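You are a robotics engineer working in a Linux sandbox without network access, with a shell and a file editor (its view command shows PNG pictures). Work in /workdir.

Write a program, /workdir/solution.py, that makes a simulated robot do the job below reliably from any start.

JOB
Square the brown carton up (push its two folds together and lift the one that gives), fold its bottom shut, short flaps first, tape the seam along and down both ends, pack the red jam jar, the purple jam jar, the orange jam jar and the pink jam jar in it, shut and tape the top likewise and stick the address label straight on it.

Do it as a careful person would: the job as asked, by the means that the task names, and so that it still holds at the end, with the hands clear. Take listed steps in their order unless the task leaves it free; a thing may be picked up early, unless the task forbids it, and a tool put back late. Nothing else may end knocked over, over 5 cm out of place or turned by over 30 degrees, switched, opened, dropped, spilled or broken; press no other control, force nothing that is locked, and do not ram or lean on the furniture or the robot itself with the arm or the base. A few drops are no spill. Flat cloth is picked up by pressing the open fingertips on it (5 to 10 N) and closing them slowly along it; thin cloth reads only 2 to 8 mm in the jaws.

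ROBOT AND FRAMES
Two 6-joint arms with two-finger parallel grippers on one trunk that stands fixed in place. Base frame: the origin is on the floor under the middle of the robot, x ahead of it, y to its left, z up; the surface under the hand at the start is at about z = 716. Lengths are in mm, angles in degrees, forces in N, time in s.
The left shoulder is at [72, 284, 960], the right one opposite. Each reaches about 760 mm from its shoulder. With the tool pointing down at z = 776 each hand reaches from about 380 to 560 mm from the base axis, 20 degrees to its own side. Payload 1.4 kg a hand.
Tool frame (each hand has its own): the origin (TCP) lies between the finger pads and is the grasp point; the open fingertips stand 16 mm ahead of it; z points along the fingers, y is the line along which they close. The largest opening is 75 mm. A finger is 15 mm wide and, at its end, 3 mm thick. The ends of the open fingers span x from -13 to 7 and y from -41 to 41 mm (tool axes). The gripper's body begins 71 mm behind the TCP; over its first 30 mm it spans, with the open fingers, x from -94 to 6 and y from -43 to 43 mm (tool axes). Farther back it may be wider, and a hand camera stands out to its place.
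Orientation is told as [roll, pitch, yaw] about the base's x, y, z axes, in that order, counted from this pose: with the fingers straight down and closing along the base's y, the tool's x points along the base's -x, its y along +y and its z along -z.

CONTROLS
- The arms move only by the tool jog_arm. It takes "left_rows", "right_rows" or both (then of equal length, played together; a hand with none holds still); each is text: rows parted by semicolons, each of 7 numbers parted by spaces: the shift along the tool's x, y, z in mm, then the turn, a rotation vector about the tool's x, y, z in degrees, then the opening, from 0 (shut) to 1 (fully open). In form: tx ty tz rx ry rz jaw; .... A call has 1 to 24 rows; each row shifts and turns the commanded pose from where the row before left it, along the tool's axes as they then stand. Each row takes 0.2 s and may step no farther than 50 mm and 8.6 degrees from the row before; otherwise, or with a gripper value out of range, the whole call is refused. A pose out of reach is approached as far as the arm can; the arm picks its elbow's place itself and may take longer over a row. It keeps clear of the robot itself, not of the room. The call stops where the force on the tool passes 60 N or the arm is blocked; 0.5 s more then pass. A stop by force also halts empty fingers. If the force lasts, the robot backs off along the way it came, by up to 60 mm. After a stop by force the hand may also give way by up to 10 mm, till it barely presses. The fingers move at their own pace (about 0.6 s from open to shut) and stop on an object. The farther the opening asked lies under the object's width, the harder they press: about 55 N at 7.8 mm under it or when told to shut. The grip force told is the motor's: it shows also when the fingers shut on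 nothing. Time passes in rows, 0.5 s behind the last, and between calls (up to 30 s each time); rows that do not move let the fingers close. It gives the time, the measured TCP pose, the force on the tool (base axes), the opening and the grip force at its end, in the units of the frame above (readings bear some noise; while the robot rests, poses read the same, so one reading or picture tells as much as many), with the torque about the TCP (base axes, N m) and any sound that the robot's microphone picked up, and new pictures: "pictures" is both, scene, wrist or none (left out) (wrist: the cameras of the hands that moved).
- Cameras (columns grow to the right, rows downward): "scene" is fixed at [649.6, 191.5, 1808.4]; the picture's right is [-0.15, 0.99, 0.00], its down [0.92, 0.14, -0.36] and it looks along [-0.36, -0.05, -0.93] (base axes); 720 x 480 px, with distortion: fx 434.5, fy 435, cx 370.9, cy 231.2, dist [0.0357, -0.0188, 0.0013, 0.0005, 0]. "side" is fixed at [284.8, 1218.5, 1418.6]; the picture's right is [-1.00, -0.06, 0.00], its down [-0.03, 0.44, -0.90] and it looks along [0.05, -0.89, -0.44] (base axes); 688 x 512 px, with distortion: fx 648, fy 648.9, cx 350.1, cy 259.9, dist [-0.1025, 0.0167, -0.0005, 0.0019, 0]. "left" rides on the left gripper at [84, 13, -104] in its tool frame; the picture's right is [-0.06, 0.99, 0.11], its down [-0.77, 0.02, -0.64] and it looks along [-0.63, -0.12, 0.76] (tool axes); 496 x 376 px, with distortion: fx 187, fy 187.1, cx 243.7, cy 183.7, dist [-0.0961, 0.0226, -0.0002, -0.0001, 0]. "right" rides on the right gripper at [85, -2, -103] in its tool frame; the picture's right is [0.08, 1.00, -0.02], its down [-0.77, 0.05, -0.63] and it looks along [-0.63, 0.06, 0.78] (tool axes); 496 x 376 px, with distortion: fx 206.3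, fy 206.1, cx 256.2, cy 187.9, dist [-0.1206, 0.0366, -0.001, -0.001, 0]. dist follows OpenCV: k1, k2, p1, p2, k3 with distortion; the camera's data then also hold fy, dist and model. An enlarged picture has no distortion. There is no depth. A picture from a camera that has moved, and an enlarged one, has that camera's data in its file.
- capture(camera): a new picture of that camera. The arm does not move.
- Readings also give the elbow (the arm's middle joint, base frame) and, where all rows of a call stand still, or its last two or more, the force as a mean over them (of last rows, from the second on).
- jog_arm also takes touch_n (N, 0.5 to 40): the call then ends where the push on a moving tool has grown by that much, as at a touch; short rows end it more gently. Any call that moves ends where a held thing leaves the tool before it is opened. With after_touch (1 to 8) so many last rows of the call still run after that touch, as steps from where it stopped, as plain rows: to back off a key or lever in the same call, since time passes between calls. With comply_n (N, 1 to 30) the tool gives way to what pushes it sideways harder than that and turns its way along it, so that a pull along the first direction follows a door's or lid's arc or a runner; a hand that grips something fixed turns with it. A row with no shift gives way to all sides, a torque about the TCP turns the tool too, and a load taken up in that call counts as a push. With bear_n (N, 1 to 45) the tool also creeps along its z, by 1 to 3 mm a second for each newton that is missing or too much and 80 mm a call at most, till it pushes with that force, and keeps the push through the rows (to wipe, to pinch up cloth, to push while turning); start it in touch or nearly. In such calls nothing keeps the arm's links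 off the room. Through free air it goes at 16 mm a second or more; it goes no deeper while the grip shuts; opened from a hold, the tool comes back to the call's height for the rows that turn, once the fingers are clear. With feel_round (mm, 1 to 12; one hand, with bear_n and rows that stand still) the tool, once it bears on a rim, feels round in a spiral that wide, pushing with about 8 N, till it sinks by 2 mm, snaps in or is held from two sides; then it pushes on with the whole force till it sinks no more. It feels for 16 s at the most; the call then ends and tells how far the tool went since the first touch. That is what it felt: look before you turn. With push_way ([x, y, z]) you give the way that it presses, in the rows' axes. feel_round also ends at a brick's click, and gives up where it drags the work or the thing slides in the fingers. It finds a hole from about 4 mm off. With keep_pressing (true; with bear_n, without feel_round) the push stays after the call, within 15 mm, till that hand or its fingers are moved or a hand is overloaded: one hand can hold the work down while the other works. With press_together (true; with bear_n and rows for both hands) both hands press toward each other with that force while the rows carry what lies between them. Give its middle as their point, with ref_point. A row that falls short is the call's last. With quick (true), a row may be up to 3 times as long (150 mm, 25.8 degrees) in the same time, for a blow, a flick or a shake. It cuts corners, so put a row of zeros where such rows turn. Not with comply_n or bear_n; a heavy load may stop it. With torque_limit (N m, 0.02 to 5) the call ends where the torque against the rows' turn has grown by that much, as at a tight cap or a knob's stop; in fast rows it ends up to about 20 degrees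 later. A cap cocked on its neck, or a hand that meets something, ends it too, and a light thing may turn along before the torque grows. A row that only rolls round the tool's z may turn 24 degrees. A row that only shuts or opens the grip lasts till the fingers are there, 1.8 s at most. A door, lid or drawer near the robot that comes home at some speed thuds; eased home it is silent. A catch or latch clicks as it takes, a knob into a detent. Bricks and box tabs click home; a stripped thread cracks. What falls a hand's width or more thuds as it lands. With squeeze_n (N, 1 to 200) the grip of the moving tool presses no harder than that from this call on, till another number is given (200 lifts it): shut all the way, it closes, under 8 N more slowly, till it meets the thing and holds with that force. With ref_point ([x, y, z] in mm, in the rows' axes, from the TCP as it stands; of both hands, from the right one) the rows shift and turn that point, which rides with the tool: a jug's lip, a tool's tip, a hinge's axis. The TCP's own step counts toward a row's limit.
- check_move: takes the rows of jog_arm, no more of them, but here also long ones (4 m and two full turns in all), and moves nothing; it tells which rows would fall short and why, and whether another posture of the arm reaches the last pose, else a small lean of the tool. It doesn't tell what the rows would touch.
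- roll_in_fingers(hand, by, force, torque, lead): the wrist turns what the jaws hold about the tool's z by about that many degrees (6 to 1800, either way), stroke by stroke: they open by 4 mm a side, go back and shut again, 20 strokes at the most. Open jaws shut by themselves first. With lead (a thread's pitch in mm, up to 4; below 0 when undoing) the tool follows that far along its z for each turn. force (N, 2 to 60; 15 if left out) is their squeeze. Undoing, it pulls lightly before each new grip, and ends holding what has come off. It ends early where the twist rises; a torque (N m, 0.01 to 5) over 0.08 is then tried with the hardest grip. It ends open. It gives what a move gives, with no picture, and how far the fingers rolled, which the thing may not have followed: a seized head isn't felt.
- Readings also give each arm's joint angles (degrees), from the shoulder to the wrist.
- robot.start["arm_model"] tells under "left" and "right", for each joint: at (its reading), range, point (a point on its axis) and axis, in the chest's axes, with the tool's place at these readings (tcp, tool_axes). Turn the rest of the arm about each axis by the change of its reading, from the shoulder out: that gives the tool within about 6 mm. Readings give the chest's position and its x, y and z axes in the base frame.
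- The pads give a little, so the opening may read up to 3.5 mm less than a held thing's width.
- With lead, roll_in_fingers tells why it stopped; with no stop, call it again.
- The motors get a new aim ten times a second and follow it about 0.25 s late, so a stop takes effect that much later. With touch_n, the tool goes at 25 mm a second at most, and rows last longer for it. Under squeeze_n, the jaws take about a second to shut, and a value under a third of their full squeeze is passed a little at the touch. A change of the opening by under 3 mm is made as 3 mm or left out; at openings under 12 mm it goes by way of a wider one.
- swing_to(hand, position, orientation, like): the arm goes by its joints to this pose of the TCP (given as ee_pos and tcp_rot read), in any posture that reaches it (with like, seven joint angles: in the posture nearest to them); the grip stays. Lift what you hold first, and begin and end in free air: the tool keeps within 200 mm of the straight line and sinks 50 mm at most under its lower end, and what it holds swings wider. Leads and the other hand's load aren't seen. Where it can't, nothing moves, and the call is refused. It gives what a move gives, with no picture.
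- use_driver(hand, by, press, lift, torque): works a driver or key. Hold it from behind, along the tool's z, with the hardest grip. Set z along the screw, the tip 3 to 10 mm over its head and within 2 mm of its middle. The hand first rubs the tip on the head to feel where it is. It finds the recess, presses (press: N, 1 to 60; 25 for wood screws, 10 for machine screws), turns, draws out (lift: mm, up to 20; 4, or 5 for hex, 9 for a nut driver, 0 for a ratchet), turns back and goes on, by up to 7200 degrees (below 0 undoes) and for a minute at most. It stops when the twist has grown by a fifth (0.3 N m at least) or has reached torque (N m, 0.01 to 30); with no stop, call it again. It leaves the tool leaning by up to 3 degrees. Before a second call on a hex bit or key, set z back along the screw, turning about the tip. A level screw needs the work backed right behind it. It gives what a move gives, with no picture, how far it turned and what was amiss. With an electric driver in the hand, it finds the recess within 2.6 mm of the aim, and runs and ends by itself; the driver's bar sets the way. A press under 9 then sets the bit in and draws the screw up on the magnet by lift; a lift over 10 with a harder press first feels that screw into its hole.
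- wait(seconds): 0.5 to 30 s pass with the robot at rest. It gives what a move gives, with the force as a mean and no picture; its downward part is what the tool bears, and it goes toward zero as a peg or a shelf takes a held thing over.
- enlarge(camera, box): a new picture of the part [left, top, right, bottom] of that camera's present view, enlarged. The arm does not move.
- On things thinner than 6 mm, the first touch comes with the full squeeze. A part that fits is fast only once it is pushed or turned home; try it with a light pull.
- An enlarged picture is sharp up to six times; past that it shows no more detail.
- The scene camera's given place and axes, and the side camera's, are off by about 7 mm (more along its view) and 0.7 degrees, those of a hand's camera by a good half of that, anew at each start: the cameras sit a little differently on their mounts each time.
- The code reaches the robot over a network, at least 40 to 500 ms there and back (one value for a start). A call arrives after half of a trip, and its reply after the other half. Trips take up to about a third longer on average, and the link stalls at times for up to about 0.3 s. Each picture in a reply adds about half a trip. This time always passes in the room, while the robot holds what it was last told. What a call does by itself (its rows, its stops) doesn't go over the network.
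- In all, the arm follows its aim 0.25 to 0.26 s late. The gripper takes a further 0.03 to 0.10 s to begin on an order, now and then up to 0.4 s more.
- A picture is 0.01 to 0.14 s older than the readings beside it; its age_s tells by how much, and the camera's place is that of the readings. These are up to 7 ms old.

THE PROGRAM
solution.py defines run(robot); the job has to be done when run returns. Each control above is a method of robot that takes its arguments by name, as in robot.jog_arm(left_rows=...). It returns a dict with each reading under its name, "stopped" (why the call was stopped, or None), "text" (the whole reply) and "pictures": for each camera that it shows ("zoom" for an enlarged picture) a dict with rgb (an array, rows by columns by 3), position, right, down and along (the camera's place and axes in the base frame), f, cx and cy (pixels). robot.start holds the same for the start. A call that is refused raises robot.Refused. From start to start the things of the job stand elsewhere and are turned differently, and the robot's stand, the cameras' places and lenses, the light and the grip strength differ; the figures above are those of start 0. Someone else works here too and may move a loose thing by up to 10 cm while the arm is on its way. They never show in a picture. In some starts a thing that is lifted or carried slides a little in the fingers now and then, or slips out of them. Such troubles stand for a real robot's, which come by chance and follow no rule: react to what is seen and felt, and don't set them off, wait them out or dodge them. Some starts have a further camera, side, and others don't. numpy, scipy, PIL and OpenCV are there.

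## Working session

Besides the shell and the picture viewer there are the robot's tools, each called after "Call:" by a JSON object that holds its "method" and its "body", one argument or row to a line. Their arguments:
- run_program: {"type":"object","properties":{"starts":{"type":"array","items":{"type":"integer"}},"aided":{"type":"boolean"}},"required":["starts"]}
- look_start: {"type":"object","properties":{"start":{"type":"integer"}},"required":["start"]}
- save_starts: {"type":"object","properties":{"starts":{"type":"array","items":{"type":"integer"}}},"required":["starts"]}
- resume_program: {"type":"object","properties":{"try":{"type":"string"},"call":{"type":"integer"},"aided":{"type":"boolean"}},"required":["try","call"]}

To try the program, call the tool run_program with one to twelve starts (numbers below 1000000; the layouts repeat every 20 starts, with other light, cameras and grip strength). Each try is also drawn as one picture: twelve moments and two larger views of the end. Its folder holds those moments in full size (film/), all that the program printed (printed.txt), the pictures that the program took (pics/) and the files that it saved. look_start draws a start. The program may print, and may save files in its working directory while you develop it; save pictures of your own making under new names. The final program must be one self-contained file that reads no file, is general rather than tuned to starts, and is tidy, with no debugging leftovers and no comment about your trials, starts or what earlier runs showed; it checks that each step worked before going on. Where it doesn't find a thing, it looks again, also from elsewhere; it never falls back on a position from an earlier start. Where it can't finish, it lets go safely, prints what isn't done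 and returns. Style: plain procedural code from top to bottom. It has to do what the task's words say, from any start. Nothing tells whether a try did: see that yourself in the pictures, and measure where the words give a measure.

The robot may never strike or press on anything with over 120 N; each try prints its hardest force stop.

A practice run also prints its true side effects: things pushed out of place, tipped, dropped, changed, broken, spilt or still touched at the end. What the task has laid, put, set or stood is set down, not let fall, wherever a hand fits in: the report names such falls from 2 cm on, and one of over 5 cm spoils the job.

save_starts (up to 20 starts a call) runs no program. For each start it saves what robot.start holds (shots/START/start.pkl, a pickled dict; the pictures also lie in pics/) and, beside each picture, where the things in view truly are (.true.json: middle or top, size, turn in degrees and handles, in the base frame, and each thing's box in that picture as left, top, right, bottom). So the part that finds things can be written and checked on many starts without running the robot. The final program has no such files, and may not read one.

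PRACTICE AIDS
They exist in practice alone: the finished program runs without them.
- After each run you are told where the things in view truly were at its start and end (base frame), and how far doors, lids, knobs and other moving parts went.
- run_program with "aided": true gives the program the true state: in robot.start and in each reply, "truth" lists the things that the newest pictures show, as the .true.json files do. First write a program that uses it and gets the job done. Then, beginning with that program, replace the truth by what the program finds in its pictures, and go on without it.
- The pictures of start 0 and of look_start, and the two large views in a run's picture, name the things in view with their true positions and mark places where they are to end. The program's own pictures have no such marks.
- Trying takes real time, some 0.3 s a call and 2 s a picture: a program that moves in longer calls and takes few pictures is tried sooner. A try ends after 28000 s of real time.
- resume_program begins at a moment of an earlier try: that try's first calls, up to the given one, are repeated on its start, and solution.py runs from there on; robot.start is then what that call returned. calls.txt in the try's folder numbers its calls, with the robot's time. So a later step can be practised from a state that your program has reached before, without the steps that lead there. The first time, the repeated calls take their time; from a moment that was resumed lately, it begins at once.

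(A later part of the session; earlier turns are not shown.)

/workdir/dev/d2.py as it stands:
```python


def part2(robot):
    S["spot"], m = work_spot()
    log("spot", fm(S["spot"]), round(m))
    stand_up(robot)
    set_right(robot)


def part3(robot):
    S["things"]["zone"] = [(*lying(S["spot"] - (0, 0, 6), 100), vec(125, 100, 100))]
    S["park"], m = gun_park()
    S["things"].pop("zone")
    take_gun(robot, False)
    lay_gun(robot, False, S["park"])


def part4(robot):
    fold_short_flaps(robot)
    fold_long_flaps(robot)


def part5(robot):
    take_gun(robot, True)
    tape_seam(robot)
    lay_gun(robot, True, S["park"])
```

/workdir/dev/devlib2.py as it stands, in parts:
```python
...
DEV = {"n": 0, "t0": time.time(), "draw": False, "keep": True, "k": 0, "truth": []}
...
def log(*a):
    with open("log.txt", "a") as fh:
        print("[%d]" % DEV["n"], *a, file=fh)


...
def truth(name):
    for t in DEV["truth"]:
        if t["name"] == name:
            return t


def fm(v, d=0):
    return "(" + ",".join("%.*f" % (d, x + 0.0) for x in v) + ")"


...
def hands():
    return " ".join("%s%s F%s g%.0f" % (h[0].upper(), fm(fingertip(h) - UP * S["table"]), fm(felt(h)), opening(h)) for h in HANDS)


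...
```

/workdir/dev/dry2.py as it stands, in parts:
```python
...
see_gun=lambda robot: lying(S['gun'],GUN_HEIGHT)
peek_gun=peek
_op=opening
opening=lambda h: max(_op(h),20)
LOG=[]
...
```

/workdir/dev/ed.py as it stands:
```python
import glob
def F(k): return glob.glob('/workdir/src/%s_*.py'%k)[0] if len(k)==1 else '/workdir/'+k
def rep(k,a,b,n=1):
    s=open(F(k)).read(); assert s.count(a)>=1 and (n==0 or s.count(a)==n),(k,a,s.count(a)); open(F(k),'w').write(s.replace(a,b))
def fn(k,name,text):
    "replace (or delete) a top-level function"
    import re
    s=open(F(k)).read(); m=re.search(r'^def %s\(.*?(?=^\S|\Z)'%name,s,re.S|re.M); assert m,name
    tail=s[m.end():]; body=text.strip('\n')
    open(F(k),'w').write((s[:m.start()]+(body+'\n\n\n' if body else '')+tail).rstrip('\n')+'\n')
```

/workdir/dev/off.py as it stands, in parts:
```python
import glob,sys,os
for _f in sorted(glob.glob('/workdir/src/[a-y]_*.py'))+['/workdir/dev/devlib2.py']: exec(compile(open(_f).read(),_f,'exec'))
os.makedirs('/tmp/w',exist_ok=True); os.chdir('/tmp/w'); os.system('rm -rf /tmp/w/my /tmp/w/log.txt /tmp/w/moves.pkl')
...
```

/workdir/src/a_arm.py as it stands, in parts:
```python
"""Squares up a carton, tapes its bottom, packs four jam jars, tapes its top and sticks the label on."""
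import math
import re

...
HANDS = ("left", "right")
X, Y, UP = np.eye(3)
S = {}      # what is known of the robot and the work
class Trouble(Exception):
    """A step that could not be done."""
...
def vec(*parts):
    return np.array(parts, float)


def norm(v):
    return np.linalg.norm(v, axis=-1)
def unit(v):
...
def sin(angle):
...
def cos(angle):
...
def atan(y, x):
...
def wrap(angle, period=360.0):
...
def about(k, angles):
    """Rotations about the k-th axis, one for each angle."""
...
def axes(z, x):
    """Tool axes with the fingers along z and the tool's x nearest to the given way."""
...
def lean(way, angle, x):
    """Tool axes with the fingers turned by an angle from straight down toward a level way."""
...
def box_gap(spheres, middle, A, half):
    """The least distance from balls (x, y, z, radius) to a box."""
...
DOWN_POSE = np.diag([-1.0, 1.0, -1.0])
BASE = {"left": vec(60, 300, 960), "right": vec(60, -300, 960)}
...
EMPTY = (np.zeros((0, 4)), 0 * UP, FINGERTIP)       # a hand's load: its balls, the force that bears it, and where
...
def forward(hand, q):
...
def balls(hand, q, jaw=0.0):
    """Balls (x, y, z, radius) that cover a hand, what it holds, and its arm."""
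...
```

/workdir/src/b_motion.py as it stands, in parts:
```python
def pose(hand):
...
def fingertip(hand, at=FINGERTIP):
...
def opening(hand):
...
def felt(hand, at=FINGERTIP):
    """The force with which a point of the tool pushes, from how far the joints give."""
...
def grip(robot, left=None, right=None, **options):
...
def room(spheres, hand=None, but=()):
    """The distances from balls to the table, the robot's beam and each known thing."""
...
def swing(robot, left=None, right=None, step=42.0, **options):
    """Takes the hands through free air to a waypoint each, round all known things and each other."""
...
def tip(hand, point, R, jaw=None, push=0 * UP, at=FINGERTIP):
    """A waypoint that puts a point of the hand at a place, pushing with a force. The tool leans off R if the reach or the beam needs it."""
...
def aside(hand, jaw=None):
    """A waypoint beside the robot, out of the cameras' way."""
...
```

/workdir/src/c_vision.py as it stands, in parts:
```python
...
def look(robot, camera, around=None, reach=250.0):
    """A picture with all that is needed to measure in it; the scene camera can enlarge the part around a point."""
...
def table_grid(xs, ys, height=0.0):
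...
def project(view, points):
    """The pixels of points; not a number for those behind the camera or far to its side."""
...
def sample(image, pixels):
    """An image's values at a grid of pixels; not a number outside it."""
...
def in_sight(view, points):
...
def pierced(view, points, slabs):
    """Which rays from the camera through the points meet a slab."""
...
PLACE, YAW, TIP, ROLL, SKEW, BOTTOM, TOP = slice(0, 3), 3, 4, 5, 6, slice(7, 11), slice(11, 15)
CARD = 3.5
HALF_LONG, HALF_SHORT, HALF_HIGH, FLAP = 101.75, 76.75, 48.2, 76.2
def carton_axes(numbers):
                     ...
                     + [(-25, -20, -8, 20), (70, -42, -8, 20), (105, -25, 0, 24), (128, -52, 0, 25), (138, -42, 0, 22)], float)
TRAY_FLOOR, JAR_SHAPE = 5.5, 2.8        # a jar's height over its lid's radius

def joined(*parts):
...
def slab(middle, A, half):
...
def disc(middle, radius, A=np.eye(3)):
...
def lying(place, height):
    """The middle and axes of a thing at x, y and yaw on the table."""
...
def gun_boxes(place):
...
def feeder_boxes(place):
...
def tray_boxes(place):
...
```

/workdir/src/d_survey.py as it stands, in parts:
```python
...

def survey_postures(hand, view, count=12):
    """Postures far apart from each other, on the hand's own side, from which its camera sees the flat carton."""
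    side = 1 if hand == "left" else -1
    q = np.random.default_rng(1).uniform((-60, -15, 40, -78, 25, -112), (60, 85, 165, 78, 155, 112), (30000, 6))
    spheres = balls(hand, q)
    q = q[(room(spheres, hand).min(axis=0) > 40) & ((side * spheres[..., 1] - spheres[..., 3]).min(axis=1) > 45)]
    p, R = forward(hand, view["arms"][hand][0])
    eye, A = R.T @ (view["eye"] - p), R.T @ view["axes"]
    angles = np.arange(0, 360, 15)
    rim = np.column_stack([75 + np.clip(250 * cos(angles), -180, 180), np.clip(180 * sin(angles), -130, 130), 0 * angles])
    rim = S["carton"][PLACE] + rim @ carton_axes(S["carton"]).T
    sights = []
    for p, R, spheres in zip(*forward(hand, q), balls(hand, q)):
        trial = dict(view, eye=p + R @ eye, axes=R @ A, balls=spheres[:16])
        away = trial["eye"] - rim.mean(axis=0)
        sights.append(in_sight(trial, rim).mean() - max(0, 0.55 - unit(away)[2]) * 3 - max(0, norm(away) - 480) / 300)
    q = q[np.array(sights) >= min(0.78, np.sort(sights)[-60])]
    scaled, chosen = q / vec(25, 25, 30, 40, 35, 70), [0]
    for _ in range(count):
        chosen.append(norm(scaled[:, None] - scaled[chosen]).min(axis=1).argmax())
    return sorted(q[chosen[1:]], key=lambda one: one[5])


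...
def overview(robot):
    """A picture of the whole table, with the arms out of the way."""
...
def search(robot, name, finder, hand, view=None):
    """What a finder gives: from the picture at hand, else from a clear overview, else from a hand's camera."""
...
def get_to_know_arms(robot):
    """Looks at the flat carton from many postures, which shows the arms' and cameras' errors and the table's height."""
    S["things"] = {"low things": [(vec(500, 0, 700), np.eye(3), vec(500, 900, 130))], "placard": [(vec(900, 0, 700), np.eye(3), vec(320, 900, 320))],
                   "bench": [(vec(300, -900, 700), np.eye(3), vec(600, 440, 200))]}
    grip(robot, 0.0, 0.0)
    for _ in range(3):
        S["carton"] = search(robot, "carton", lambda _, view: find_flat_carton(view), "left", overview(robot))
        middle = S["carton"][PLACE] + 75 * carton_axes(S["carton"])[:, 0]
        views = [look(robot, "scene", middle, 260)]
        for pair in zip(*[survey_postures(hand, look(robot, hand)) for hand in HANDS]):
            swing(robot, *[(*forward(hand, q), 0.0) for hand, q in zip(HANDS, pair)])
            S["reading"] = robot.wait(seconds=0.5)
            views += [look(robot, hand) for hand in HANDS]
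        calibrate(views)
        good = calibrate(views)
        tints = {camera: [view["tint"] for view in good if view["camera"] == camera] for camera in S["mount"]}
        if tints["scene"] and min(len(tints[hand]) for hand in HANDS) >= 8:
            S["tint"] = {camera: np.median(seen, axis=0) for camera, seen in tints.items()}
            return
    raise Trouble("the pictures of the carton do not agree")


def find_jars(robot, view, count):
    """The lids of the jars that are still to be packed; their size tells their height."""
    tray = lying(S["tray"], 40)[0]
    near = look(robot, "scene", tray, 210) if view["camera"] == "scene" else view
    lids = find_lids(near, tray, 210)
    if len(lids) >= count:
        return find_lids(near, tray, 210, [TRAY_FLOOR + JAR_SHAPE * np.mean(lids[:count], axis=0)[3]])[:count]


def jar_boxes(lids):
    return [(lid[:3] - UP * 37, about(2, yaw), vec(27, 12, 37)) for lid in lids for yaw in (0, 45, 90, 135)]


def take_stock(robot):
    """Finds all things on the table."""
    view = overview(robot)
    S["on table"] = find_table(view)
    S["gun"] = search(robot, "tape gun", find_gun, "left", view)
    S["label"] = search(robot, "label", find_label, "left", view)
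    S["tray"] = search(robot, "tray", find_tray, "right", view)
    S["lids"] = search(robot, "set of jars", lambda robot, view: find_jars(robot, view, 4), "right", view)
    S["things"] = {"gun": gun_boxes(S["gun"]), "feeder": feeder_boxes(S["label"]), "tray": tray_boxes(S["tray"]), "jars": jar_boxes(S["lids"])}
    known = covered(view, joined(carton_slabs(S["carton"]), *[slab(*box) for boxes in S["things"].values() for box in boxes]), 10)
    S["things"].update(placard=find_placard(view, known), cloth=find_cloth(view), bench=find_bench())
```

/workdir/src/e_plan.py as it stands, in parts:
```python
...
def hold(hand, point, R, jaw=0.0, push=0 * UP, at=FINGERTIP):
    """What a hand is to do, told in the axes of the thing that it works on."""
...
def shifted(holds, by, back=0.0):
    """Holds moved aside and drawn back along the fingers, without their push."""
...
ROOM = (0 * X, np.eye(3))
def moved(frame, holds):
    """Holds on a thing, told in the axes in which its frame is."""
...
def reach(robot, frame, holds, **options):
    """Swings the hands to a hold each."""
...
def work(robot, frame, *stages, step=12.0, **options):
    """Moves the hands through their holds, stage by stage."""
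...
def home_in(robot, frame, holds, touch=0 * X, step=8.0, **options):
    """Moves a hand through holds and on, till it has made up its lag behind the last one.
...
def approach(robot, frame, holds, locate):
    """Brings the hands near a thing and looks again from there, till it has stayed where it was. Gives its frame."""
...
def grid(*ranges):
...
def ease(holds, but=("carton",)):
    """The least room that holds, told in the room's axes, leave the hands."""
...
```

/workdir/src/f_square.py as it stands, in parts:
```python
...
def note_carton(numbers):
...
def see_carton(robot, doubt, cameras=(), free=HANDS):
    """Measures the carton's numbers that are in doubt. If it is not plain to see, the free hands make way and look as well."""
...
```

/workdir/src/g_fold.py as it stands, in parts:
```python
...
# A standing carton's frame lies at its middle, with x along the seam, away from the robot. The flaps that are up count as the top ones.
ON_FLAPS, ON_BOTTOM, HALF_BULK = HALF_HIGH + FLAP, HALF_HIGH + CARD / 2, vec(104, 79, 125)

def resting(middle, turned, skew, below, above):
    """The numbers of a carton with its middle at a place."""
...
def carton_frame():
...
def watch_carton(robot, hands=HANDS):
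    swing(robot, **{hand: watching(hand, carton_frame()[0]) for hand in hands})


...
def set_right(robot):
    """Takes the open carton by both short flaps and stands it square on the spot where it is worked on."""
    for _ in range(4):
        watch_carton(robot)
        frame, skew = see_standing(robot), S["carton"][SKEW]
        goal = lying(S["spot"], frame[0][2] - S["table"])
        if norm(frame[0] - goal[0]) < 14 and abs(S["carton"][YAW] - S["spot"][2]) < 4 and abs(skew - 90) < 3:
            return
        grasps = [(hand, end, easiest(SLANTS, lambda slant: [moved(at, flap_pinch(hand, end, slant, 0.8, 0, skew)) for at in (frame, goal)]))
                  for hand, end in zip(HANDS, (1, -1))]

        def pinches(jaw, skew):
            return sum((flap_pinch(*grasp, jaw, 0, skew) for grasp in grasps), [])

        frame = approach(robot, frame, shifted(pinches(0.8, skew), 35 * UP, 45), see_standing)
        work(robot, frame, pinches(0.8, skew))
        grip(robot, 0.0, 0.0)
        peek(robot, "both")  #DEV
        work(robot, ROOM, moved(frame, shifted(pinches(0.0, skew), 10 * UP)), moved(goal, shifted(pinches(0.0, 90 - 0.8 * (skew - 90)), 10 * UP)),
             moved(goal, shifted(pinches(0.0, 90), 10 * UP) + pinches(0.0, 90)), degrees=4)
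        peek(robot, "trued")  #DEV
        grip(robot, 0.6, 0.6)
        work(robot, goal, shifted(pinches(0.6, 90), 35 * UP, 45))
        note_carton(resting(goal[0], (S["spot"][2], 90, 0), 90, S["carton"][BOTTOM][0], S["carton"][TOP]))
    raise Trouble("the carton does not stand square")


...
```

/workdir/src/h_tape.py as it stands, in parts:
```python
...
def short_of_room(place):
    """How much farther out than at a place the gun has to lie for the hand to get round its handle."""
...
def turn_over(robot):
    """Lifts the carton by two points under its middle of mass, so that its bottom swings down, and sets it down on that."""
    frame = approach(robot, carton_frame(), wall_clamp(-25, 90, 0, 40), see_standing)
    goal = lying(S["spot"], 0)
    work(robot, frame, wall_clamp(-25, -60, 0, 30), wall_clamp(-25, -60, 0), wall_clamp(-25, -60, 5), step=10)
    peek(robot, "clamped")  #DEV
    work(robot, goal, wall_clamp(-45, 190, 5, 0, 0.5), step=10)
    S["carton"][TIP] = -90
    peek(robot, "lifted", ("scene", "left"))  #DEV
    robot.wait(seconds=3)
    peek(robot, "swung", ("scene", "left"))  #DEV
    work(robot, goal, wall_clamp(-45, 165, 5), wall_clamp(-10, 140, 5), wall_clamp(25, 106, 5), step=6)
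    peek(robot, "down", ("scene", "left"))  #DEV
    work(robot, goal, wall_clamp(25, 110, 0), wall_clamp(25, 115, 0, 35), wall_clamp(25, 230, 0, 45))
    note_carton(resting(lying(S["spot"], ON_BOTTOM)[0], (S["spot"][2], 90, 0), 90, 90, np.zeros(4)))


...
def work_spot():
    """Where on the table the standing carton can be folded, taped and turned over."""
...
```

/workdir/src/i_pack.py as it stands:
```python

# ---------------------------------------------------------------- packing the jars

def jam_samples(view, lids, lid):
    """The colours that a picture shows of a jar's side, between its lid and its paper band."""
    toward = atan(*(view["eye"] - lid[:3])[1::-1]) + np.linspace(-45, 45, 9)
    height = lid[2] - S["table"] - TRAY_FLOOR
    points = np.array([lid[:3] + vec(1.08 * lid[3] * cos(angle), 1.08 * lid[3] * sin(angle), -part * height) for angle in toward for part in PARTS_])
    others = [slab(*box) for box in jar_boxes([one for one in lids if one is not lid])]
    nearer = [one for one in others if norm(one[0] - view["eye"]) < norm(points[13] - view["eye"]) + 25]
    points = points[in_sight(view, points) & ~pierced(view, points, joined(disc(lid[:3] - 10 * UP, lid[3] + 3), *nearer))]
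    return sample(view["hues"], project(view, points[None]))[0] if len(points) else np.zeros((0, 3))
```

```bash
cd /workdir && cat > /tmp/e.py <<'E'
exec(open('/workdir/dev/ed.py').read())
rep('a','import math\n','import itertools\nimport math\n')
fn('d','survey_postures','''
def survey_postures(robot, hand, points, steepness, distance, count):
    """Postures far apart from each other, on the hand's own side, from which its camera sees some points."""
    view, side = look(robot, hand), 1 if hand == "left" else -1
    q = np.random.default_rng(1).uniform((-60, -15, 40, -78, 25, -112), (60, 85, 165, 78, 155, 112), (30000, 6))
    spheres = balls(hand, q)
    q = q[(room(spheres, hand).min(axis=0) > 40) & ((side * spheres[..., 1] - spheres[..., 3]).min(axis=1) > 45)]
    p, R = forward(hand, view["arms"][hand][0])
    eye, A = R.T @ (view["eye"] - p), R.T @ view["axes"]
    sights = []
    for p, R, spheres in zip(*forward(hand, q), balls(hand, q)):
        trial = dict(view, eye=p + R @ eye, axes=R @ A, balls=spheres[:16])
        away = trial["eye"] - points.mean(axis=0)
        steep = unit(away)[2]
        sights.append(in_sight(trial, points).mean() - 3 * abs(steep - np.clip(steep, *steepness)) - max(0, norm(away) - distance) / 300)
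    q = q[np.array(sights) >= min(0.78, np.sort(sights)[-60])]
    scaled, chosen = q / vec(25, 25, 30, 40, 35, 70), [0]
    for _ in range(count):
        chosen.append(norm(scaled[:, None] - scaled[chosen]).min(axis=1).argmax())
    return sorted(q[chosen[1:]], key=lambda one: one[5])
''')
rep('d','''        for pair in zip(*[survey_postures(hand, look(robot, hand)) for hand in HANDS]):
''','''        angles = np.arange(0, 360, 15)
        rim = np.column_stack([np.clip(250 * cos(angles), -180, 180), np.clip(180 * sin(angles), -130, 130), 0 * angles])
        for pair in zip(*[survey_postures(robot, hand, middle + rim @ carton_axes(S["carton"]).T, (0.55, 1), 480, 12) for hand in HANDS]):
''')
fn('d','watching','''
def watching(hand, point, aside=0.0):
    """A waypoint from which a hand's camera, held high and some degrees to the side, looks toward a place."""
    way = about(2, aside) @ unit((point - BASE[hand]) * (1, 1, 0))
    place = vec(*(BASE[hand] + 270 * way)[:2], S["table"] + 290)
    return tip(hand, place, lean(way, 5, about(2, -1.5 * aside) @ -way))
''')
fn('d','find_jars','''
def find_jars(robot, view, count):
    """The lids of the jars that are still to be packed; their size tells their height."""
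    tray = lying(S["tray"], 40)[0]
    near = look(robot, "scene", tray, 210) if view["camera"] == "scene" else view
    height, (middle, A) = 74, carton_frame()
    for _ in range(2):
        lids = [lid for lid in find_lids(near, tray, 210, height) if box_gap(lid[None], middle, A, HALF_BULK) > -35][:count]
        if len(lids) < count:
            return None
        height = TRAY_FLOOR + JAR_SHAPE * np.mean(lids, axis=0)[3]
    return lids
''')
fn('c','find_lids','''
def find_lids(view, around, reach, height, radii=np.arange(21, 28, 0.5)):
    """The round edges of a lid's size near a place, as x, y, z and radius, the clearest first."""
    steps, (x, y), found = np.arange(-reach, reach + 1.0), np.mgrid[-30:31, -30:31], []
    points = table_grid(around[0] + steps, around[1] + steps, height)
    light = cv2.GaussianBlur(np.log(sample(view["rgb"], project(view, points)) + 10), (0, 0), 0.6)
    edges = np.nan_to_num(((np.gradient(light, axis=0) + 1j * np.gradient(light, axis=1)) ** 2).sum(axis=2))
    edges /= np.abs(edges) + 0.01
    for radius in radii:
        ring = np.exp(-(np.hypot(x, y) - radius) ** 2 + 2j * np.arctan2(y, x))
        score = (cv2.filter2D(edges.real, -1, ring.real) + cv2.filter2D(edges.imag, -1, ring.imag)) / np.abs(ring).sum()
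        peaks = (score > 0.48) & (score == cv2.dilate(score, np.ones((9, 9))))
        found += [(value, *point, radius) for value, point in zip(score[peaks], points[peaks])]
    lids = []
    for value, *lid in sorted(found, reverse=True):
        if all(norm(known[:2] - lid[:2]) > 40 for known in lids):
            tell_lid(view, value, lid)  #DEV
            lids.append(vec(*lid))
    return lids
''')
rep('d','''    S["tray"] = search(robot, "tray", find_tray, "right", view)
    S["lids"] = search(robot, "set of jars", lambda robot, view: find_jars(robot, view, 4), "right", view)
    S["things"] = {"gun": gun_boxes(S["gun"]), "feeder": feeder_boxes(S["label"]), "tray": tray_boxes(S["tray"]), "jars": jar_boxes(S["lids"])}
''','''    see_jars(robot, view, 4)
    S["things"] = {"gun": gun_boxes(S["gun"]), "feeder": feeder_boxes(S["label"]), "tray": S["things"]["tray"], "jars": S["things"]["jars"]}
''')
rep('d','''def take_stock(''','''def see_jars(robot, view, count):
    S["tray"] = search(robot, "tray", find_tray, "right", view)
    lids = search(robot, "set of jars", lambda robot, view: find_jars(robot, view, count), "right", view)
    S["things"].update(tray=tray_boxes(S["tray"]), jars=jar_boxes(lids))
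    return lids


def take_stock(''')
open('/workdir/src/i_pack.py','w').write('''

# ---------------------------------------------------------------- packing the jars

JAMS = {"red": (1.05, 0.2, -0.8), "purple": (0.4, -0.1, -0.9), "orange": (0.7, 0.85, -0.4), "pink": (0.85, -0.1, -0.3)}
SLOTS = {"red": (46, 36), "purple": (46, -36), "orange": (-46, 36), "pink": (-46, -36)}


def jam_samples(view, lids, lid):
    """The colours that a picture shows of a jar's side, between its lid and its paper band."""
    toward = atan(*(view["eye"] - lid[:3])[1::-1]) + np.linspace(-45, 45, 9)
    points = lid[:3] + lid[3] * np.array([(1.08 * cos(angle), 1.08 * sin(angle), -down) for angle in toward for down in (0.75, 0.9, 1.05)])
    nearer = jar_boxes([one for one in lids if norm(one[:3] - view["eye"]) < norm(lid[:3] - view["eye"])])
    seen = in_sight(view, points) & ~pierced(view, points, joined(disc(lid[:3] - 10 * UP, lid[3] + 3), *[slab(*box) for box in nearer]))
    return sample(view["hues"], project(view, points[None]))[0][seen]


def first_jar(robot, lids, colours):
    """The lid of the jar with the first of the colours."""
    views = []
    for count in (3, 6) if len(lids) > 1 else ():
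        for q in survey_postures(robot, "right", np.array(lids)[:, :3] - 20 * UP, (0.5, 0.7), 260, count):
            swing(robot, right=(*forward("right", q), 0.0))
            views.append(look(robot, "right"))
        samples = [np.vstack([jam_samples(view, lids, lid) for view in views]) for lid in lids]
        if min(map(len, samples)) >= 12:
            seen, known = np.array([np.median(some, axis=0) for some in samples]), np.array([JAMS[colour] for colour in colours])
            log("jams", *[fm(lid[:2]) + fm(x * 100) + str(len(k)) for lid, x, k in zip(lids, seen, samples)], fm(sorted((seen[list(order)] * known).sum() for order in itertools.permutations(range(len(lids))))[-2:], 2))  #DEV
            return lids[max(itertools.permutations(range(len(lids))), key=lambda order: (seen[list(order)] * known).sum())[0]]
    if len(lids) > 1:
        raise Trouble("the jams' colours cannot be seen")
    return lids[0]


def jar_grasp(lid):
    """The tool's axes for taking a jar by its lid, as upright as the reach and the neighbours allow."""
    def merit(option):
        R = about(2, option[0]) @ about(1, option[1]) @ about(0, option[2]) @ DOWN_POSE
        least = ease([hold("right", lid[:3] + UP * rise, R, 1.0, at=0 * X) for rise in (-3, 25)], ())
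        return min(least, 16) + min(least, 24) / 4 - norm(option[1:]) / 2 - abs(wrap(option[0])) / 100, R

    best = max(grid(np.arange(-180, 180, 12), (0, 5, -5, 10, -10, 16, -16), (0, 6, -6)), key=lambda option: merit(option)[0])
    log("grasp", fm(best), "%.0f" % merit(best)[0])  #DEV
    return merit(best)[1]


def take_jar(robot, colours):
    """Takes the jar of the first of the colours that are left, and gives its height."""
    for _ in range(4):
        lids = see_jars(robot, overview(robot), len(colours))
        lid = first_jar(robot, lids, colours)
        others = jar_boxes([one for one in lids if one is not lid])
        S["things"]["jars"] = others
        R = jar_grasp(lid)
        S["things"]["jars"] = jar_boxes(lids)
        swing(robot, watching("left", carton_frame()[0], 40), tip("right", lid[:3] + 55 * UP, R, 1.0))
        again = find_lids(look(robot, "right"), lid, 45, lid[2] - S["table"], lid[3] + np.arange(-1, 1.1, 0.5))
        if again and norm(again[0][:2] - lid[:2]) < 12:
            break
    else:
        raise Trouble("the jar does not stay in its place")
    height, around = JAR_SHAPE * lid[3], [hold("right", again[0][:3] - 3 * UP, R, 1.0, at=0 * X)]
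    home_in(robot, ROOM, shifted(around, 28 * UP))
    work(robot, ROOM, around, step=8)
    grip(robot, right=0.0)
    peek_jars(robot, "gripped")  #DEV
    if abs(opening("right") - 2 * lid[3]) > 7:
        raise Trouble("the jar was missed")
    S["things"]["jars"] = others
    S["load"]["right"] = np.array([(*-down * R[2], lid[3] + 4) for down in (22, height - 22)]), 2 * UP, -30 * R[2]
    work(robot, ROOM, [hold("right", again[0][:3] + UP * rise, R, at=0 * X) for rise in (25, 95)])
    return (3 - height) * R[2]


def pack_jar(robot, colour):
    foot = take_jar(robot, list(JAMS)[list(JAMS).index(colour):])
    x, y = SLOTS[colour]

    def lowered(height, jaw=0.0):
        return [hold("right", vec(x, y, height + 2 * CARD - ON_BOTTOM), axes(-UP, y * Y), jaw, at=foot)]

    def locate(robot):
        return see_standing(robot, ("left",), free=())

    frame = approach(robot, locate(robot), lowered(192), locate)
    home_in(robot, frame, lowered(188))
    home_in(robot, frame, sum(map(lowered, np.linspace(165, 45, 5)), []), step=12)
    work(robot, frame, lowered(20), lowered(2), step=8)
    peek_jars(robot, "in", frame)  #DEV
    if opening("right") < 35:
        raise Trouble("the jar was lost")
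    S["load"]["right"] = EMPTY
    work(robot, frame, lowered(2))
    jaw = (opening("right") + 14) / 75
    grip(robot, right=jaw)
    work(robot, frame, *[lowered(height, jaw) for height in np.linspace(25, 160, 6)], step=15)
    peek_jars(robot, "out", frame)  #DEV
''')
fn('g','see_standing','''
def see_standing(robot, cameras=HANDS, free=None):
    taped = S["carton"][BOTTOM][0] > 45
    doubt = np.r_[20, 20, 1.0 * taped, 10, 1.5 * taped, 0, 1 if taped else 12, np.zeros(4), np.full(4, 4)]
    see_carton(robot, doubt, cameras, cameras if free is None else free)
    return carton_frame()
''')
rep('g','HALF_HIGH + FLAP, HALF_HIGH + CARD / 2,','HALF_HIGH + FLAP, HALF_HIGH + CARD,')
open('/workdir/dev/devlib2.py','a').write('''

def tell_lid(view, value, lid):
    T = [(norm(vec(*t["centre"][:2]) - lid[:2]), k, t) for k, t in enumerate(t for t in view["truth"] if t["name"] == "jam jar")]
    e = min(T, key=lambda x: x[0]) if T else None
    log("lid " if view["camera"] == "scene" else "LID", "%.2f" % value, fm(lid, 1), *(("#%d" % e[1], "ERR", fm(vec(*lid[:3]) - (*e[2]["centre"][:2], e[2]["foot_top_z"][1]))) if e else ()))


def peek_jars(robot, tag, frame=None):
    o = []
    if DEV.get("peek", True) and "truth" in robot.start:
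        look(robot, "right")
        p, R = pose("right")
        for k, t in enumerate(t for t in DEV["truth"] if t["name"] == "jam jar"):
            if norm(t["centre"] - p) < 50: o += ["in hand #%d" % k, fm((t["centre"] - p) @ R)]
            if frame and norm(t["centre"] - frame[0]) < 110: o += [fm((t["centre"] - frame[0]) @ frame[1]) + "t%.0f z%.0f" % (t["tilt"], t["foot_top_z"][0] - S["table"])]
    log("@", tag, *o, "g%.1f" % opening("right"), "F", fm(felt("right")))
''')
E
python3 /tmp/e.py && dev/rs 074/8 263 'for c in JAMS: pack_jar(robot, c)
set_right(robot)'
```

```text
(no output)
```

Call:
{"method": "resume_program", "body": {
  "try": "074_start8",
  "call": 263,
  "aided": true
}}

```text
start 8: the program ran to its end; ended at 743 s after 136 calls; force stops 0; side effects: none; picture: runs/075_start8/film.png
truly, at the start (base frame, mm): brown carton middle [490.0, 56.0, 728.0], turned -92.0 degrees; jam jar middle [404.0, -410.0, 764.0], turned 81.0 degrees; brown carton inside top [448.0, 58.0, 805.0], turned -92.0 degrees; jam jar middle [425.0, -314.0, 764.0], turned 14.0 degrees; jam jar middle [522.0, -363.0, 764.0], turned -23.0 degrees; jam jar middle [469.0, -422.0, 764.0], turned -18.0 degrees; address label middle [417.0, 453.0, 802.0], turned -76.0 degrees; hand towel middle [326.0, -770.0, 887.0], its own corners [[190.0, -1007.0, 887.0], [488.0, -983.0, 887.0], [457.0, -541.0, 887.0], [159.0, -565.0, 887.0]], 100% lying open; soap bar drawer middle [352.0, -704.0, 782.0], slid to 0.0 (shut 0.0, open 270.0); label feeder middle [442.0, 459.0, 764.0], turned -76.0 degrees; red tape gun middle [457.0, 305.0, 755.0], turned -5.0 degrees; jar tray middle [469.0, -369.0, 733.0], turned -112.0 degrees; brown carton left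 bottom flap middle [408.0, 84.0, 735.0], turned to 0.0 degrees (shut 90.0, open 0.0)
truly, at the end (base frame, mm): brown carton middle [356.0, 97.0, 776.0], turned 28.0 degrees; jam jar middle [414.0, 88.0, 767.0], turned 17.0 degrees; brown carton inside top [392.0, 27.0, 737.0], turned 28.0 degrees; jam jar middle [447.0, 16.0, 770.0], turned 131.0 degrees; jam jar middle [329.0, 42.0, 767.0], turned -108.0 degrees; jam jar middle [369.0, -32.0, 771.0], turned 101.0 degrees; address label middle [417.0, 453.0, 802.0], turned -76.0 degrees; brown carton front top flap middle [354.0, 99.0, 863.0], turned to 1.4 degrees (shut 90.0, open 0.0); brown carton left top flap middle [301.0, -15.0, 862.0], turned to 1.4 degrees (shut 90.0, open 0.0); brown carton back top flap middle [425.0, -36.0, 869.0], turned to 1.2 degrees (shut 90.0, open 0.0); brown carton left wall middle [301.0, -19.0, 779.0], turned to 89.7 degrees (shut 90.0, open 0.0); brown carton right top flap middle [481.0, 79.0, 862.0], turned to -1.3 degrees (shut 90.0, open 0.0); brown carton back wall middle [427.0, -39.0, 782.0], turned to 90.3 degrees (shut 90.0, open 0.0); brown carton front bottom flap middle [374.0, 61.0, 728.0], turned to 88.0 degrees (shut 90.0, open 0.0); brown carton left bottom flap middle [336.0, -2.0, 735.0], turned to 89.5 degrees (shut 90.0, open 0.0); brown carton right wall middle [482.0, 76.0, 779.0], turned to 89.7 degrees (shut 90.0, open 0.0)
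truly, parts that move: soap bar drawer slides from 0 (shut) to 270 (open) mm: 0 at the start, 0 to 0 on the way, 0 at the end; brown carton left bottom flap turns from 90 (shut) to 0 (open) degrees: 0 at the start, 0 to 89.6 on the way, 89.5 at the end; brown carton front bottom flap turns from 90 (shut) to 0 (open) degrees: 88.1 at the start, 88 to 88.1 on the way, 88 at the end; brown carton right bottom flap turns from 90 (shut) to 0 (open) degrees: 89.6 at the start, 89.5 to 89.6 on the way, 89.5 at the end; brown carton right wall turns from 90 (shut) to 0 (open) degrees: 89.8 at the start, 89.7 to 89.8 on the way, 89.7 at the end; brown carton back bottom flap turns from 90 (shut) to 0 (open) degrees: 87.7 at the start, 87.6 to 87.7 on the way, 87.7 at the end; brown carton back wall turns from 90 (shut) to 0 (open) degrees: 90.2 at the start, 90.2 to 90.3 on the way, 90.3 at the end; brown carton right top flap turns from 90 (shut) to 0 (open) degrees: 1 at the start, -1.3 to 1 on the way, -1.3 at the end
calls 399 real 438
```

```bash
cd /workdir && dev/l 075 193 8; grep "lid " runs/075_start8/log.txt | head -12
```

```text
== 8
[265] tray (0.91,472.00,-368.00,-21.00,188.00)
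[273] jams (524,-361)(82,82,-40)65 (406,-409)(118,-3,-86)81 (472,-421)(98,-22,-34)47 (427,-313)(41,-24,-94)81 (4.99,5.34)
[273] grasp (0,0,0) 22
[275] LID 0.75 (407.0,-409.0,795.4,24.0) #0 ERR (3,1,-2)
[276]    lag (-3,-2,-2)
[279] @ gripped in hand #0 (4,0,30) g48.1 F (0,0,-1)
[282] see 2 (342,81,776) y34 t92 r0 sk90 (90,90,90,90)(2,0,0,-5) (0.78,0.78) sd1.0 ERR (0,0,-7) y0 t-1 r0 sk0 (_,_,_,_)(0,-1,-1,_)
[282]    ~lean r 10
[285] see 2 (342,81,776) y34 t92 r0 sk90 (90,90,90,90)(1,0,0,-6) (0.65,0.65) sd1.2 ERR (1,0,-7) y0 sk0 (2,0,_,_)(0,-1,-1,-7)
[285]    ~lean r 10
[286]    lag (-2,-1,-2)
[286]    ~lean r 8
[287]    lag (-2,-4,-6)
[288]    lag (1,-1,3)
[290] @ in in hand #0 (3,-3,30) (47,43,-6)t0 z9 g48.1 F (0,0,-2)
[294] @ out (48,45,-7)t2 z8 g62.1 F (0,0,1)
[296] tray (0.93,472.00,-368.00,-21.00,188.00)
[304] jams (524,-361)(82,93,-27)73 (472,-421)(99,-17,-16)81 (427,-313)(39,-20,-88)55 (2.66,3.35)
[304] grasp (0,0,0) 22
[306] LID 0.70 (429.0,-314.0,794.9,24.0) #1 ERR (4,0,-2)
[307]    lag (-2,-2,-2)
[310] @ gripped in hand #1 (6,1,30) g48.1 F (0,0,-1)
[313] see 2 (341,88,776) y36 t89 r0 sk90 (90,90,90,90)(2,-1,2,-2) (0.80) sd1.2 ERR (-1,3,0) y1 t1 r0 sk1 (_,_,_,_)(0,0,0,-3)
[313]    ~lean r 12
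[316] see 2 (342,84,777) y35 t88 r0 sk90 (90,90,90,90)(0,-1,2,0) (0.84) sd1.3 ERR (1,0,0) y0 sk1 (_,0,2,_)(-2,0,0,-1)
[316]    ~lean r 11
[317]    lag (-2,0,-4)
[317]    ~lean r 9
[318]    lag (-2,-2,-3)
[320] @ in (46,42,-12)t2 z8 in hand #1 (4,4,30) (44,-38,-6)t0 z14 g48.1 F (0,0,-2)
[322]    ~lean r 8
[324] @ out (46,42,-12)t2 z8 (43,-36,-9)t2 z11 g62.1 F (1,0,0)
[327] tray (0.92,472.00,-368.00,-21.00,188.00)
[336] jams (524,-361)(85,93,-33)81 (472,-421)(99,-14,-21)81 (1.39,2.44)
[336] grasp (24,0,0) 22
[338] LID 0.55 (526.0,-356.0,794.4,24.0) #2 ERR (5,7,-3)
[339]    lag (1,0,-3)
[342] @ gripped in hand #2 (9,-2,32) g48.6 F (1,0,-2)
[345] see 2 (343,85,777) y35 t88 r0 sk90 (90,90,90,90)(0,0,2,0) (0.90) sd1.1 ERR (1,0,1) y0 sk0 (_,_,_,_)(-1,1,1,-1)
[348] see 2 (342,85,777) y35 t88 r0 sk90 (90,90,90,90)(0,0,2,0) (0.89) sd1.3 ERR (1,0,1) y0 sk0 (2,_,_,0)(-1,1,1,-1)
[349]    lag (2,1,-4)
[350]    lag (-1,0,-6)
[351]    lag (0,-1,0)
[353] @ in (46,41,-13)t2 z8 (42,-37,-10)t2 z11 in hand #2 (6,-1,27) (-47,43,-2)t1 z19 g48.6 F (0,1,-3)
[357] @ out (42,42,-13)t2 z8 (39,-37,-10)t2 z11 (-53,42,-13)t2 z7 g62.6 F (0,0,0)
[359] tray (0.95,472.00,-368.00,-21.00,188.00)
[360] grasp (0,0,0) 22
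[362] LID 0.70 (475.0,-422.0,794.4,24.0) #3 ERR (6,0,-3)
[363]    lag (-2,2,-5)
[366] @ gripped in hand #3 (9,1,31) g48.3 F (0,0,-2)
[369] see 2 (340,83,777) y35 t88 r0 sk90 (90,90,90,90)(1,0,2,-2) (0.89) sd1.1 ERR (1,0,1) y0 sk0 (_,_,_,_)(-1,1,_,0)
[372] see 2 (340,83,777) y35 t88 r0 sk90 (90,90,90,90)(0,0,2,-2) (0.84) sd1.2 ERR (1,0,1) y0 sk0 (_,_,2,0)(-1,1,1,0)
[373]    lag (0,1,-3)
[374]    lag (-1,0,-5)
[376] @ in (45,42,-13)t2 z8 (42,-36,-10)t2 z11 (-50,42,-13)t2 z7 in hand #3 (6,2,30) (-48,-43,-5)t1 z16 g48.3 F (1,0,-2)
[380] @ out (44,43,-13)t2 z7 (40,-36,-10)t2 z11 (-52,42,-13)t2 z7 (-51,-43,-9)t2 z11 g62.2 F (0,0,0)
[384] see 3 (338,82,778) y35 t87 r0 sk90 (90,90,90,90)(1,-1,2,-2) (0.92) sd0.8 ERR (1,0,1) y0 sk1 (2,_,_,0)(0,0,0,0)
[388] see 3 (337,82,778) y35 t88 r0 sk90 (90,90,90,90)(0,0,2,-2) (0.61,0.61) sd1.6 ERR (0,0,1) y1 sk0 (_,0,_,0)(-1,1,0,0)
[391] @ both (337,82,776) y35 t88 r0 sk90 (_,90,_,90)(1,0,1,1) L(464,80,150) F(1,-1,-1) g3 R(302,-43,150) F(0,2,-3) g3
[393] @ trued (356,96,777) y27 t88 r0 sk90 (_,90,_,90)(1,-1,1,2) L(484,80,150) F(2,-2,-2) g3 R(308,-23,149) F(1,2,-2) g3
[399] see 3 (355,97,781) y28 t88 r0 sk90 (90,90,90,90)(0,-1,2,2) (0.95) sd0.9 ERR (0,0,5) y1 sk1 (2,_,_,0)(-1,1,1,1)
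[266] lid  0.85 (522.0,-360.0,799.9,22.5) #2 ERR (0,3,3)
[266] lid  0.84 (405.0,-408.0,799.9,23.0) #0 ERR (1,2,3)
[266] lid  0.83 (426.0,-312.0,799.9,23.0) #1 ERR (1,2,3)
[266] lid  0.83 (471.0,-419.0,799.9,23.0) #3 ERR (2,3,3)
[266] lid  0.85 (524.0,-361.0,795.4,23.0) #2 ERR (2,2,-2)
[266] lid  0.84 (406.0,-409.0,795.4,23.0) #0 ERR (2,1,-2)
[266] lid  0.83 (472.0,-421.0,795.4,23.0) #3 ERR (3,1,-2)
[266] lid  0.82 (427.0,-313.0,795.4,23.0) #1 ERR (2,1,-2)
[297] lid  0.85 (522.0,-360.0,799.9,22.5) #2 ERR (1,3,3)
[297] lid  0.82 (471.0,-419.0,799.9,22.5) #3 ERR (2,3,3)
[297] lid  0.81 (426.0,-312.0,799.9,23.0) #1 ERR (1,2,3)
[297] lid  0.85 (524.0,-361.0,794.9,23.0) #2 ERR (3,2,-2)
```

```bash
cd /workdir && cat > /tmp/e.py <<'E'
exec(open('/workdir/dev/ed.py').read())
rep('i','''        again = find_lids(look(robot, "right"), lid, 45, lid[2] - S["table"], lid[3] + np.arange(-1, 1.1, 0.5))
        if again and norm(again[0][:2] - lid[:2]) < 12:
''','''        again = find_lids(look(robot, "right"), lid, 45, lid[2] - S["table"], lid[3] + np.arange(-0.5, 2.1, 0.5))
        if again and norm(again[0][:2] - lid[:2]) < 12:
''')
rep('i','''[hold("right", again[0][:3] - 3 * UP, R, 1.0, at=0 * X)]''','''[hold("right", lid[:3], R, 1.0, at=ON_LID)]''')
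rep('i','''hold("right", lid[:3] + UP * rise, R, 1.0, at=0 * X) for rise in (-3, 25)''','''hold("right", lid[:3] + UP * rise, R, 1.0, at=ON_LID) for rise in (0, 28)''')
rep('i','''np.array([(*-down * R[2], lid[3] + 4) for down in (22, height - 22)]), 2 * UP, -30 * R[2]''','''np.array([(*ON_LID - down * R[2], lid[3] + 4) for down in (22, height - 22)]), 1.4 * UP, -30 * R[2]''')
rep('i','''[hold("right", again[0][:3] + UP * rise, R, at=0 * X) for rise in (25, 95)])
    return (3 - height) * R[2]''','''[hold("right", lid[:3] + UP * rise, R, at=ON_LID) for rise in (28, 98)])
    return ON_LID - height * R[2]''')
rep('i','''"pink": (-46, -36)}
''','''"pink": (-46, -36)}
ON_LID = vec(-2, 0, -3)
''')
rep('i','''lowered(20), lowered(2), step=8)''','''lowered(20), lowered(-2), step=8)''')
rep('i','''    work(robot, frame, lowered(2))
''','''    work(robot, frame, lowered(0))
''')
rep('c','5.5, 2.8 ','5.5, 2.84')
rep('g','''< 14 and abs(S["carton"][YAW] - S["spot"][2]) < 4''','''< 16 and abs(S["carton"][YAW] - S["spot"][2]) < 5''')
open('/workdir/src/j_label.py','w').write('''

# ---------------------------------------------------------------- the label

def label_pinch(bearing, side, tilt, jaw):
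    """The left hand's fingers over and under the end of the label that stands out of the feeder."""
    way = vec(cos(bearing), sin(bearing), 0)
    point = vec(-39 - 9 * abs(way[1]), -18 * way[1], 0)
    return [hold("left", point, lean(way, 90 - tilt, side * np.cross(way, UP)), jaw, at=vec(-3, 0, 14))]


def label_presser(x, force):
    return [hold("right", vec(x, -5, 0), lean(Y, 35, -X), 0.0, -UP * force)]


def label_spot():
    middle, A = carton_frame()
    return middle + A @ vec(0, 26, ON_BOTTOM), A


def see_label(robot):
    S["label"] = search(robot, "label", find_label, "left")
    S["things"]["feeder"] = feeder_boxes(S["label"])
    return lying(S["label"], 75)


def label_grasp():
    """The bearing and the side of a pinch that suits both the feeder and the carton."""
    def merit(option):
        bearing, side, tilt = option
        taking, laying = label_pinch(bearing, side, tilt, 0.5), shifted(label_pinch(bearing, side, tilt + 9, 0.2), 8 * UP)
        holds = moved(lying(S["label"], 75), shifted(taking, -35 * X) + shifted(taking, 0, 45)) + moved(label_spot(), laying + shifted(laying, 0, 45))
        return min(ease(holds), 24) - abs(bearing + 30) / 15 - abs(tilt - 13) / 2

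    best = max(grid(np.arange(-110, 40, 10), (1, -1), (13, 19, 25)), key=merit)
    log("label grasp", fm(best), "%.0f" % merit(best))  #DEV
    return best


def stick_label(robot):
    """Peels the label off by its free end, lays it along the seam and dabs it down."""
    watch_carton(robot)
    see_standing(robot)
    overview(robot)
    frame = see_label(robot)
    bearing, side, tilt = label_grasp()
    around, taken = (label_pinch(bearing, side, tilt, jaw) for jaw in (0.5, 0.0))
    frame = approach(robot, frame, shifted(around, 10 * UP, 45), see_label)
    home_in(robot, frame, shifted(around, 0, 30))
    work(robot, frame, around, step=8)
    grip(robot, 0.0)
    peek_label(robot, "shut")  #DEV
    work(robot, frame, shifted(taken, 60 * UP), shifted(taken, 130 * UP), step=5)
    peek_label(robot, "up")  #DEV
    _, point, R, *_, at = taken[0]
    S["load"]["left"] = np.array([(*at + (middle - point) @ R, 45) for middle in (vec(-10, 0, -10), vec(25, 0, -45))]), *EMPTY[1:]
    laid, freed = (label_pinch(bearing, side, tilt + 9, jaw) for jaw in (0.0, 0.15))
    frame = approach(robot, label_spot(), shifted(laid, vec(14, 0, 105)), lambda robot: see_standing(robot, ()) and label_spot())
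    work(robot, frame, *[shifted(laid, vec(x, 0, z)) for x, z in ((14, 105), (14, 45), (5, 25), (0, 9))], step=6)
    S["load"]["left"] = EMPTY
    peek_label(robot, "laid", frame)  #DEV
    reach(robot, frame, shifted(label_presser(35, 0), 60 * UP))
    work(robot, frame, label_presser(35, 0), label_presser(35, 6), step=8)
    grip(robot, 0.15)
    work(robot, frame, shifted(freed, 0, 50), shifted(freed, 80 * UP, 50), step=6)
    peek_label(robot, "back", frame)  #DEV
    work(robot, frame, label_presser(35, 0), shifted(label_presser(35, 0), 20 * UP), step=8)
    swing(robot, aside("left"))
    for x in (10, -15, -35, -52, 50):
        hover = shifted(label_presser(x, 0), 20 * UP)
        work(robot, frame, hover, label_presser(x, 0), label_presser(x, 6), label_presser(x, 0), hover, step=8)
    work(robot, frame, shifted(label_presser(50, 0), 80 * UP))
    peek_label(robot, "done", frame)  #DEV
''')
open('/workdir/dev/devlib2.py','a').write('''

def peek_label(robot, tag, frame=None):
    o = []
    if DEV.get("peek", True) and "truth" in robot.start:
        look(robot, "scene", fingertip("left") if frame is None else frame[0], 160)
        if not truth("address label"): look(robot, "left")
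        t = truth("address label")
        if t: o = [fm(t["centre"] if frame is None else (t["centre"] - frame[0]) @ frame[1]), "y%.0f t%.0f" % (wrap(t["yaw"] + 90 - (S["label"][2] if frame is None else S["carton"][YAW]), 180), t["tilt"]), t["foot_top_z"]]
    log("@", tag, *o, hands())
''')
open('/workdir/dev/dry2.py','r+').read()
rep('dev/dry2.py','peek_gun=peek\n','peek_gun=peek_label=peek_jars=peek\nsee_label=lambda robot: lying(S["label"],75)\n')
E
python3 /tmp/e.py; cat > /tmp/q.py <<'E'
S['spot'],m=work_spot(); note_carton(resting(lying(S["spot"], ON_BOTTOM)[0], (S["spot"][2], 90, 0), 90, 90, np.full(4,90.)))
LOG.append(fm(S['label'])+'short%d'%short_of_room(S['gun']))
stick_label(robot)
for l in S['lids']:
    S['things']['jars']=jar_boxes([k for k in S['lids'] if k is not l]); jar_grasp(l)
LOG[:]=[re.sub(r'^\[\d+\]grasp ','',l) for l in LOG if 'lag' not in l]
E
dev/dr /tmp/q.py
```

```text
0 6s (303,418,3)short25 [3]label grasp (-50,1,25) -2 [11]~lean l 11 [15]~lean l 12 [15]!! BEAM left 5 / 23 1 (0,0,0) 22 (0,0,0) 22 (0,16,0) 12 (-36,0,0) 22
1 6s (539,337,21)short0 [3]label grasp (-10,-1,25) 16 [14]!! ARMS 22 / 23 -17 [15]!! ARMS 0 / 8 -17 [16]!! ARMS 0 / 29 -16 (-72,0,0) 21 (0,0,0) 22 (12,0,0) 22 (60,0,0) 21
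2 8s (544,506,-25)short0 [3]label grasp (10,-1,19) 7 [12]~lean r 11 [13]~lean r 8 [13]!! ARMS 12 / 13 -31 [14]!! ARMS 0 / 2 -31 [15]!! ARMS 17 / 23 -54 [16]~lean r 9 [16]!! ARMS 7 / 8 -60 [17]!! ARMS 0 / 34 -60 [23]~lean r 12 [25]~lean r 15 (24,0,0) 22 (0,0,0) 22 (36,0,0) 22 (24,0,0) 22
3 5s (367,366,-13)short0 [3]label grasp (-50,1,19) 9 (0,0,0) 22 (-60,0,0) 21 (0,0,0) 22 (0,0,0) 22
4 5s (431,411,-6)short0 [3]label grasp (-50,1,25) 11 (-48,0,0) 20 (36,0,0) 22 (60,0,0) 19 (48,0,0) 14
5 5s (461,517,1)short0 [3]label grasp (-40,1,25) 10 [11]~lean r 12 [13]~lean r 9 [16]~lean r 10 [22]~lean r 13 [24]~lean r 16 (120,0,0) 21 (-36,0,0) 21 (0,0,0) 22 (0,0,0) 22
6 8s (501,516,-15)short0 [3]label grasp (10,-1,19) 9 [12]~lean r 9 [12]!! ARMS 24 / 25 1 [13]!! ARMS 12 / 13 -36 [14]!! ARMS 0 / 2 -36 [15]!! ARMS 16 / 23 -56 [16]!! ARMS 0 / 8 -52 [17]!! ARMS 0 / 35 -48 [23]~lean r 10 [25]~lean r 14 (60,0,0) 21 (-60,0,0) 21 (48,0,0) 22 (-60,0,0) 21
7 5s (479,345,-14)short0 [3]label grasp (-50,1,25) 10 (0,0,0) 22 (0,0,0) 22 (-48,0,0) 22 (36,0,0) 22
8 5s (415,452,14)short0 [3]label grasp (-60,1,25) 11 [23]~lean r 10 (0,0,0) 22 (0,0,0) 22 (0,0,0) 22 (12,0,0) 22
9 5s (484,435,19)short0 [3]label grasp (-40,1,25) 7 [11]~lean r 10 [15]~lean r 8 [21]~lean r 11 [23]~lean r 14 (0,0,0) 22 (0,0,0) 22 (108,0,0) 21 (120,0,0) 19
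10 5s (368,557,39)short0 [3]label grasp (-90,-1,25) -0 [3]~lean l 11 [4]~lean l 9 [5]~lean l 10 [7]~lean l 26 [11]~lean l 8 [12]~lean r 18 [14]~lean r 15 [16]~lean l 16 [17]~lean r 16 [20]~lean r 11 [24]~lean r 19 [26]~lean r 22 (12,0,0) 22 (0,0,0) 21 (0,0,0) 22 (-24,0,0) 22
11 5s (374,346,-3)short0 [3]label grasp (-70,1,25) -2 (0,0,0) 22 (-48,0,0) 21 (-96,0,0) 21 (0,0,0) 22
12 5s (443,337,-8)short0 [3]label grasp (-50,1,25) 8 (-60,0,0) 21 (-60,0,0) 19 (0,0,0) 20 (36,0,0) 22
13 5s (363,433,7)short0 [3]label grasp (-50,1,25) 6 [14]~lean l 11 [21]~lean r 8 [23]~lean r 11 (0,0,0) 22 (0,0,0) 22 (0,0,0) 22 (0,0,0) 22
14 6s (542,397,-30)short0 [3]label grasp (0,-1,13) -0 [13]~lean r 8 [14]!! ARMS 12 / 13 -5 [15]!! ARMS 0 / 2 -5 [16]~lean l 11 [16]!! ARMS 21 / 22 -54 [17]!! ARMS 0 / 8 -54 [18]!! ARMS 0 / 29 -53 [24]~lean r 9 [26]~lean r 13 (60,0,0) 21 (0,0,0) 22 (-24,0,0) 22 (-12,0,0) 22
15 6s (539,456,-5)short0 [3]label grasp (0,-1,25) 16 [12]!! ARMS 22 / 23 -2 [13]!! ARMS 12 / 13 -35 [14]!! ARMS 0 / 2 -35 [15]!! ARMS 22 / 23 -77 [16]!! ARMS 0 / 8 -77 [17]!! ARMS 0 / 28 -59 [23]~lean r 8 [25]~lean r 11 (-36,0,0) 22 (24,0,0) 22 (-60,-10,6) 15 (120,0,-6) 16
16 6s (551,402,-19)short0 [3]label grasp (0,-1,25) 10 [12]!! ARMS 22 / 23 -5 [13]!! ARMS 12 / 13 -24 [14]!! ARMS 0 / 2 -24 [15]!! ARMS 22 / 23 -59 [16]!! ARMS 0 / 8 -59 [17]!! ARMS 0 / 32 -58 (-60,0,0) 20 (-72,0,0) 21 (-84,0,0) 21 (0,0,0) 21
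17 5s (364,360,-24)short0 [3]label grasp (-40,1,19) 9 [14]~lean l 8 (0,0,0) 22 (12,0,0) 22 (36,-5,-6) 17 (0,0,0) 22
18 6s (492,430,31)short0 [3]label grasp (-10,-1,25) 9 [11]~lean r 8 [12]!! ARMS 12 / 13 4 [13]!! ARMS 0 / 2 4 [14]!! ARMS 22 / 23 -14 [15]!! ARMS 4 / 8 -15 [16]!! ARMS 0 / 29 -13 [22]~lean r 9 [24]~lean r 12 (-24,0,0) 22 (-24,0,0) 20 (-12,0,0) 22 (0,0,0) 22
19 5s (444,558,-1)short0 [3]label grasp (-30,1,19) 5 [12]~lean r 16 [14]~lean r 13 [16]~lean l 16 [17]~lean r 14 [19]~lean r 9 [23]~lean r 17 [25]~lean r 20 (60,0,0) 20 (-24,0,0) 22 (0,0,0) 22 (0,0,0) 22
```

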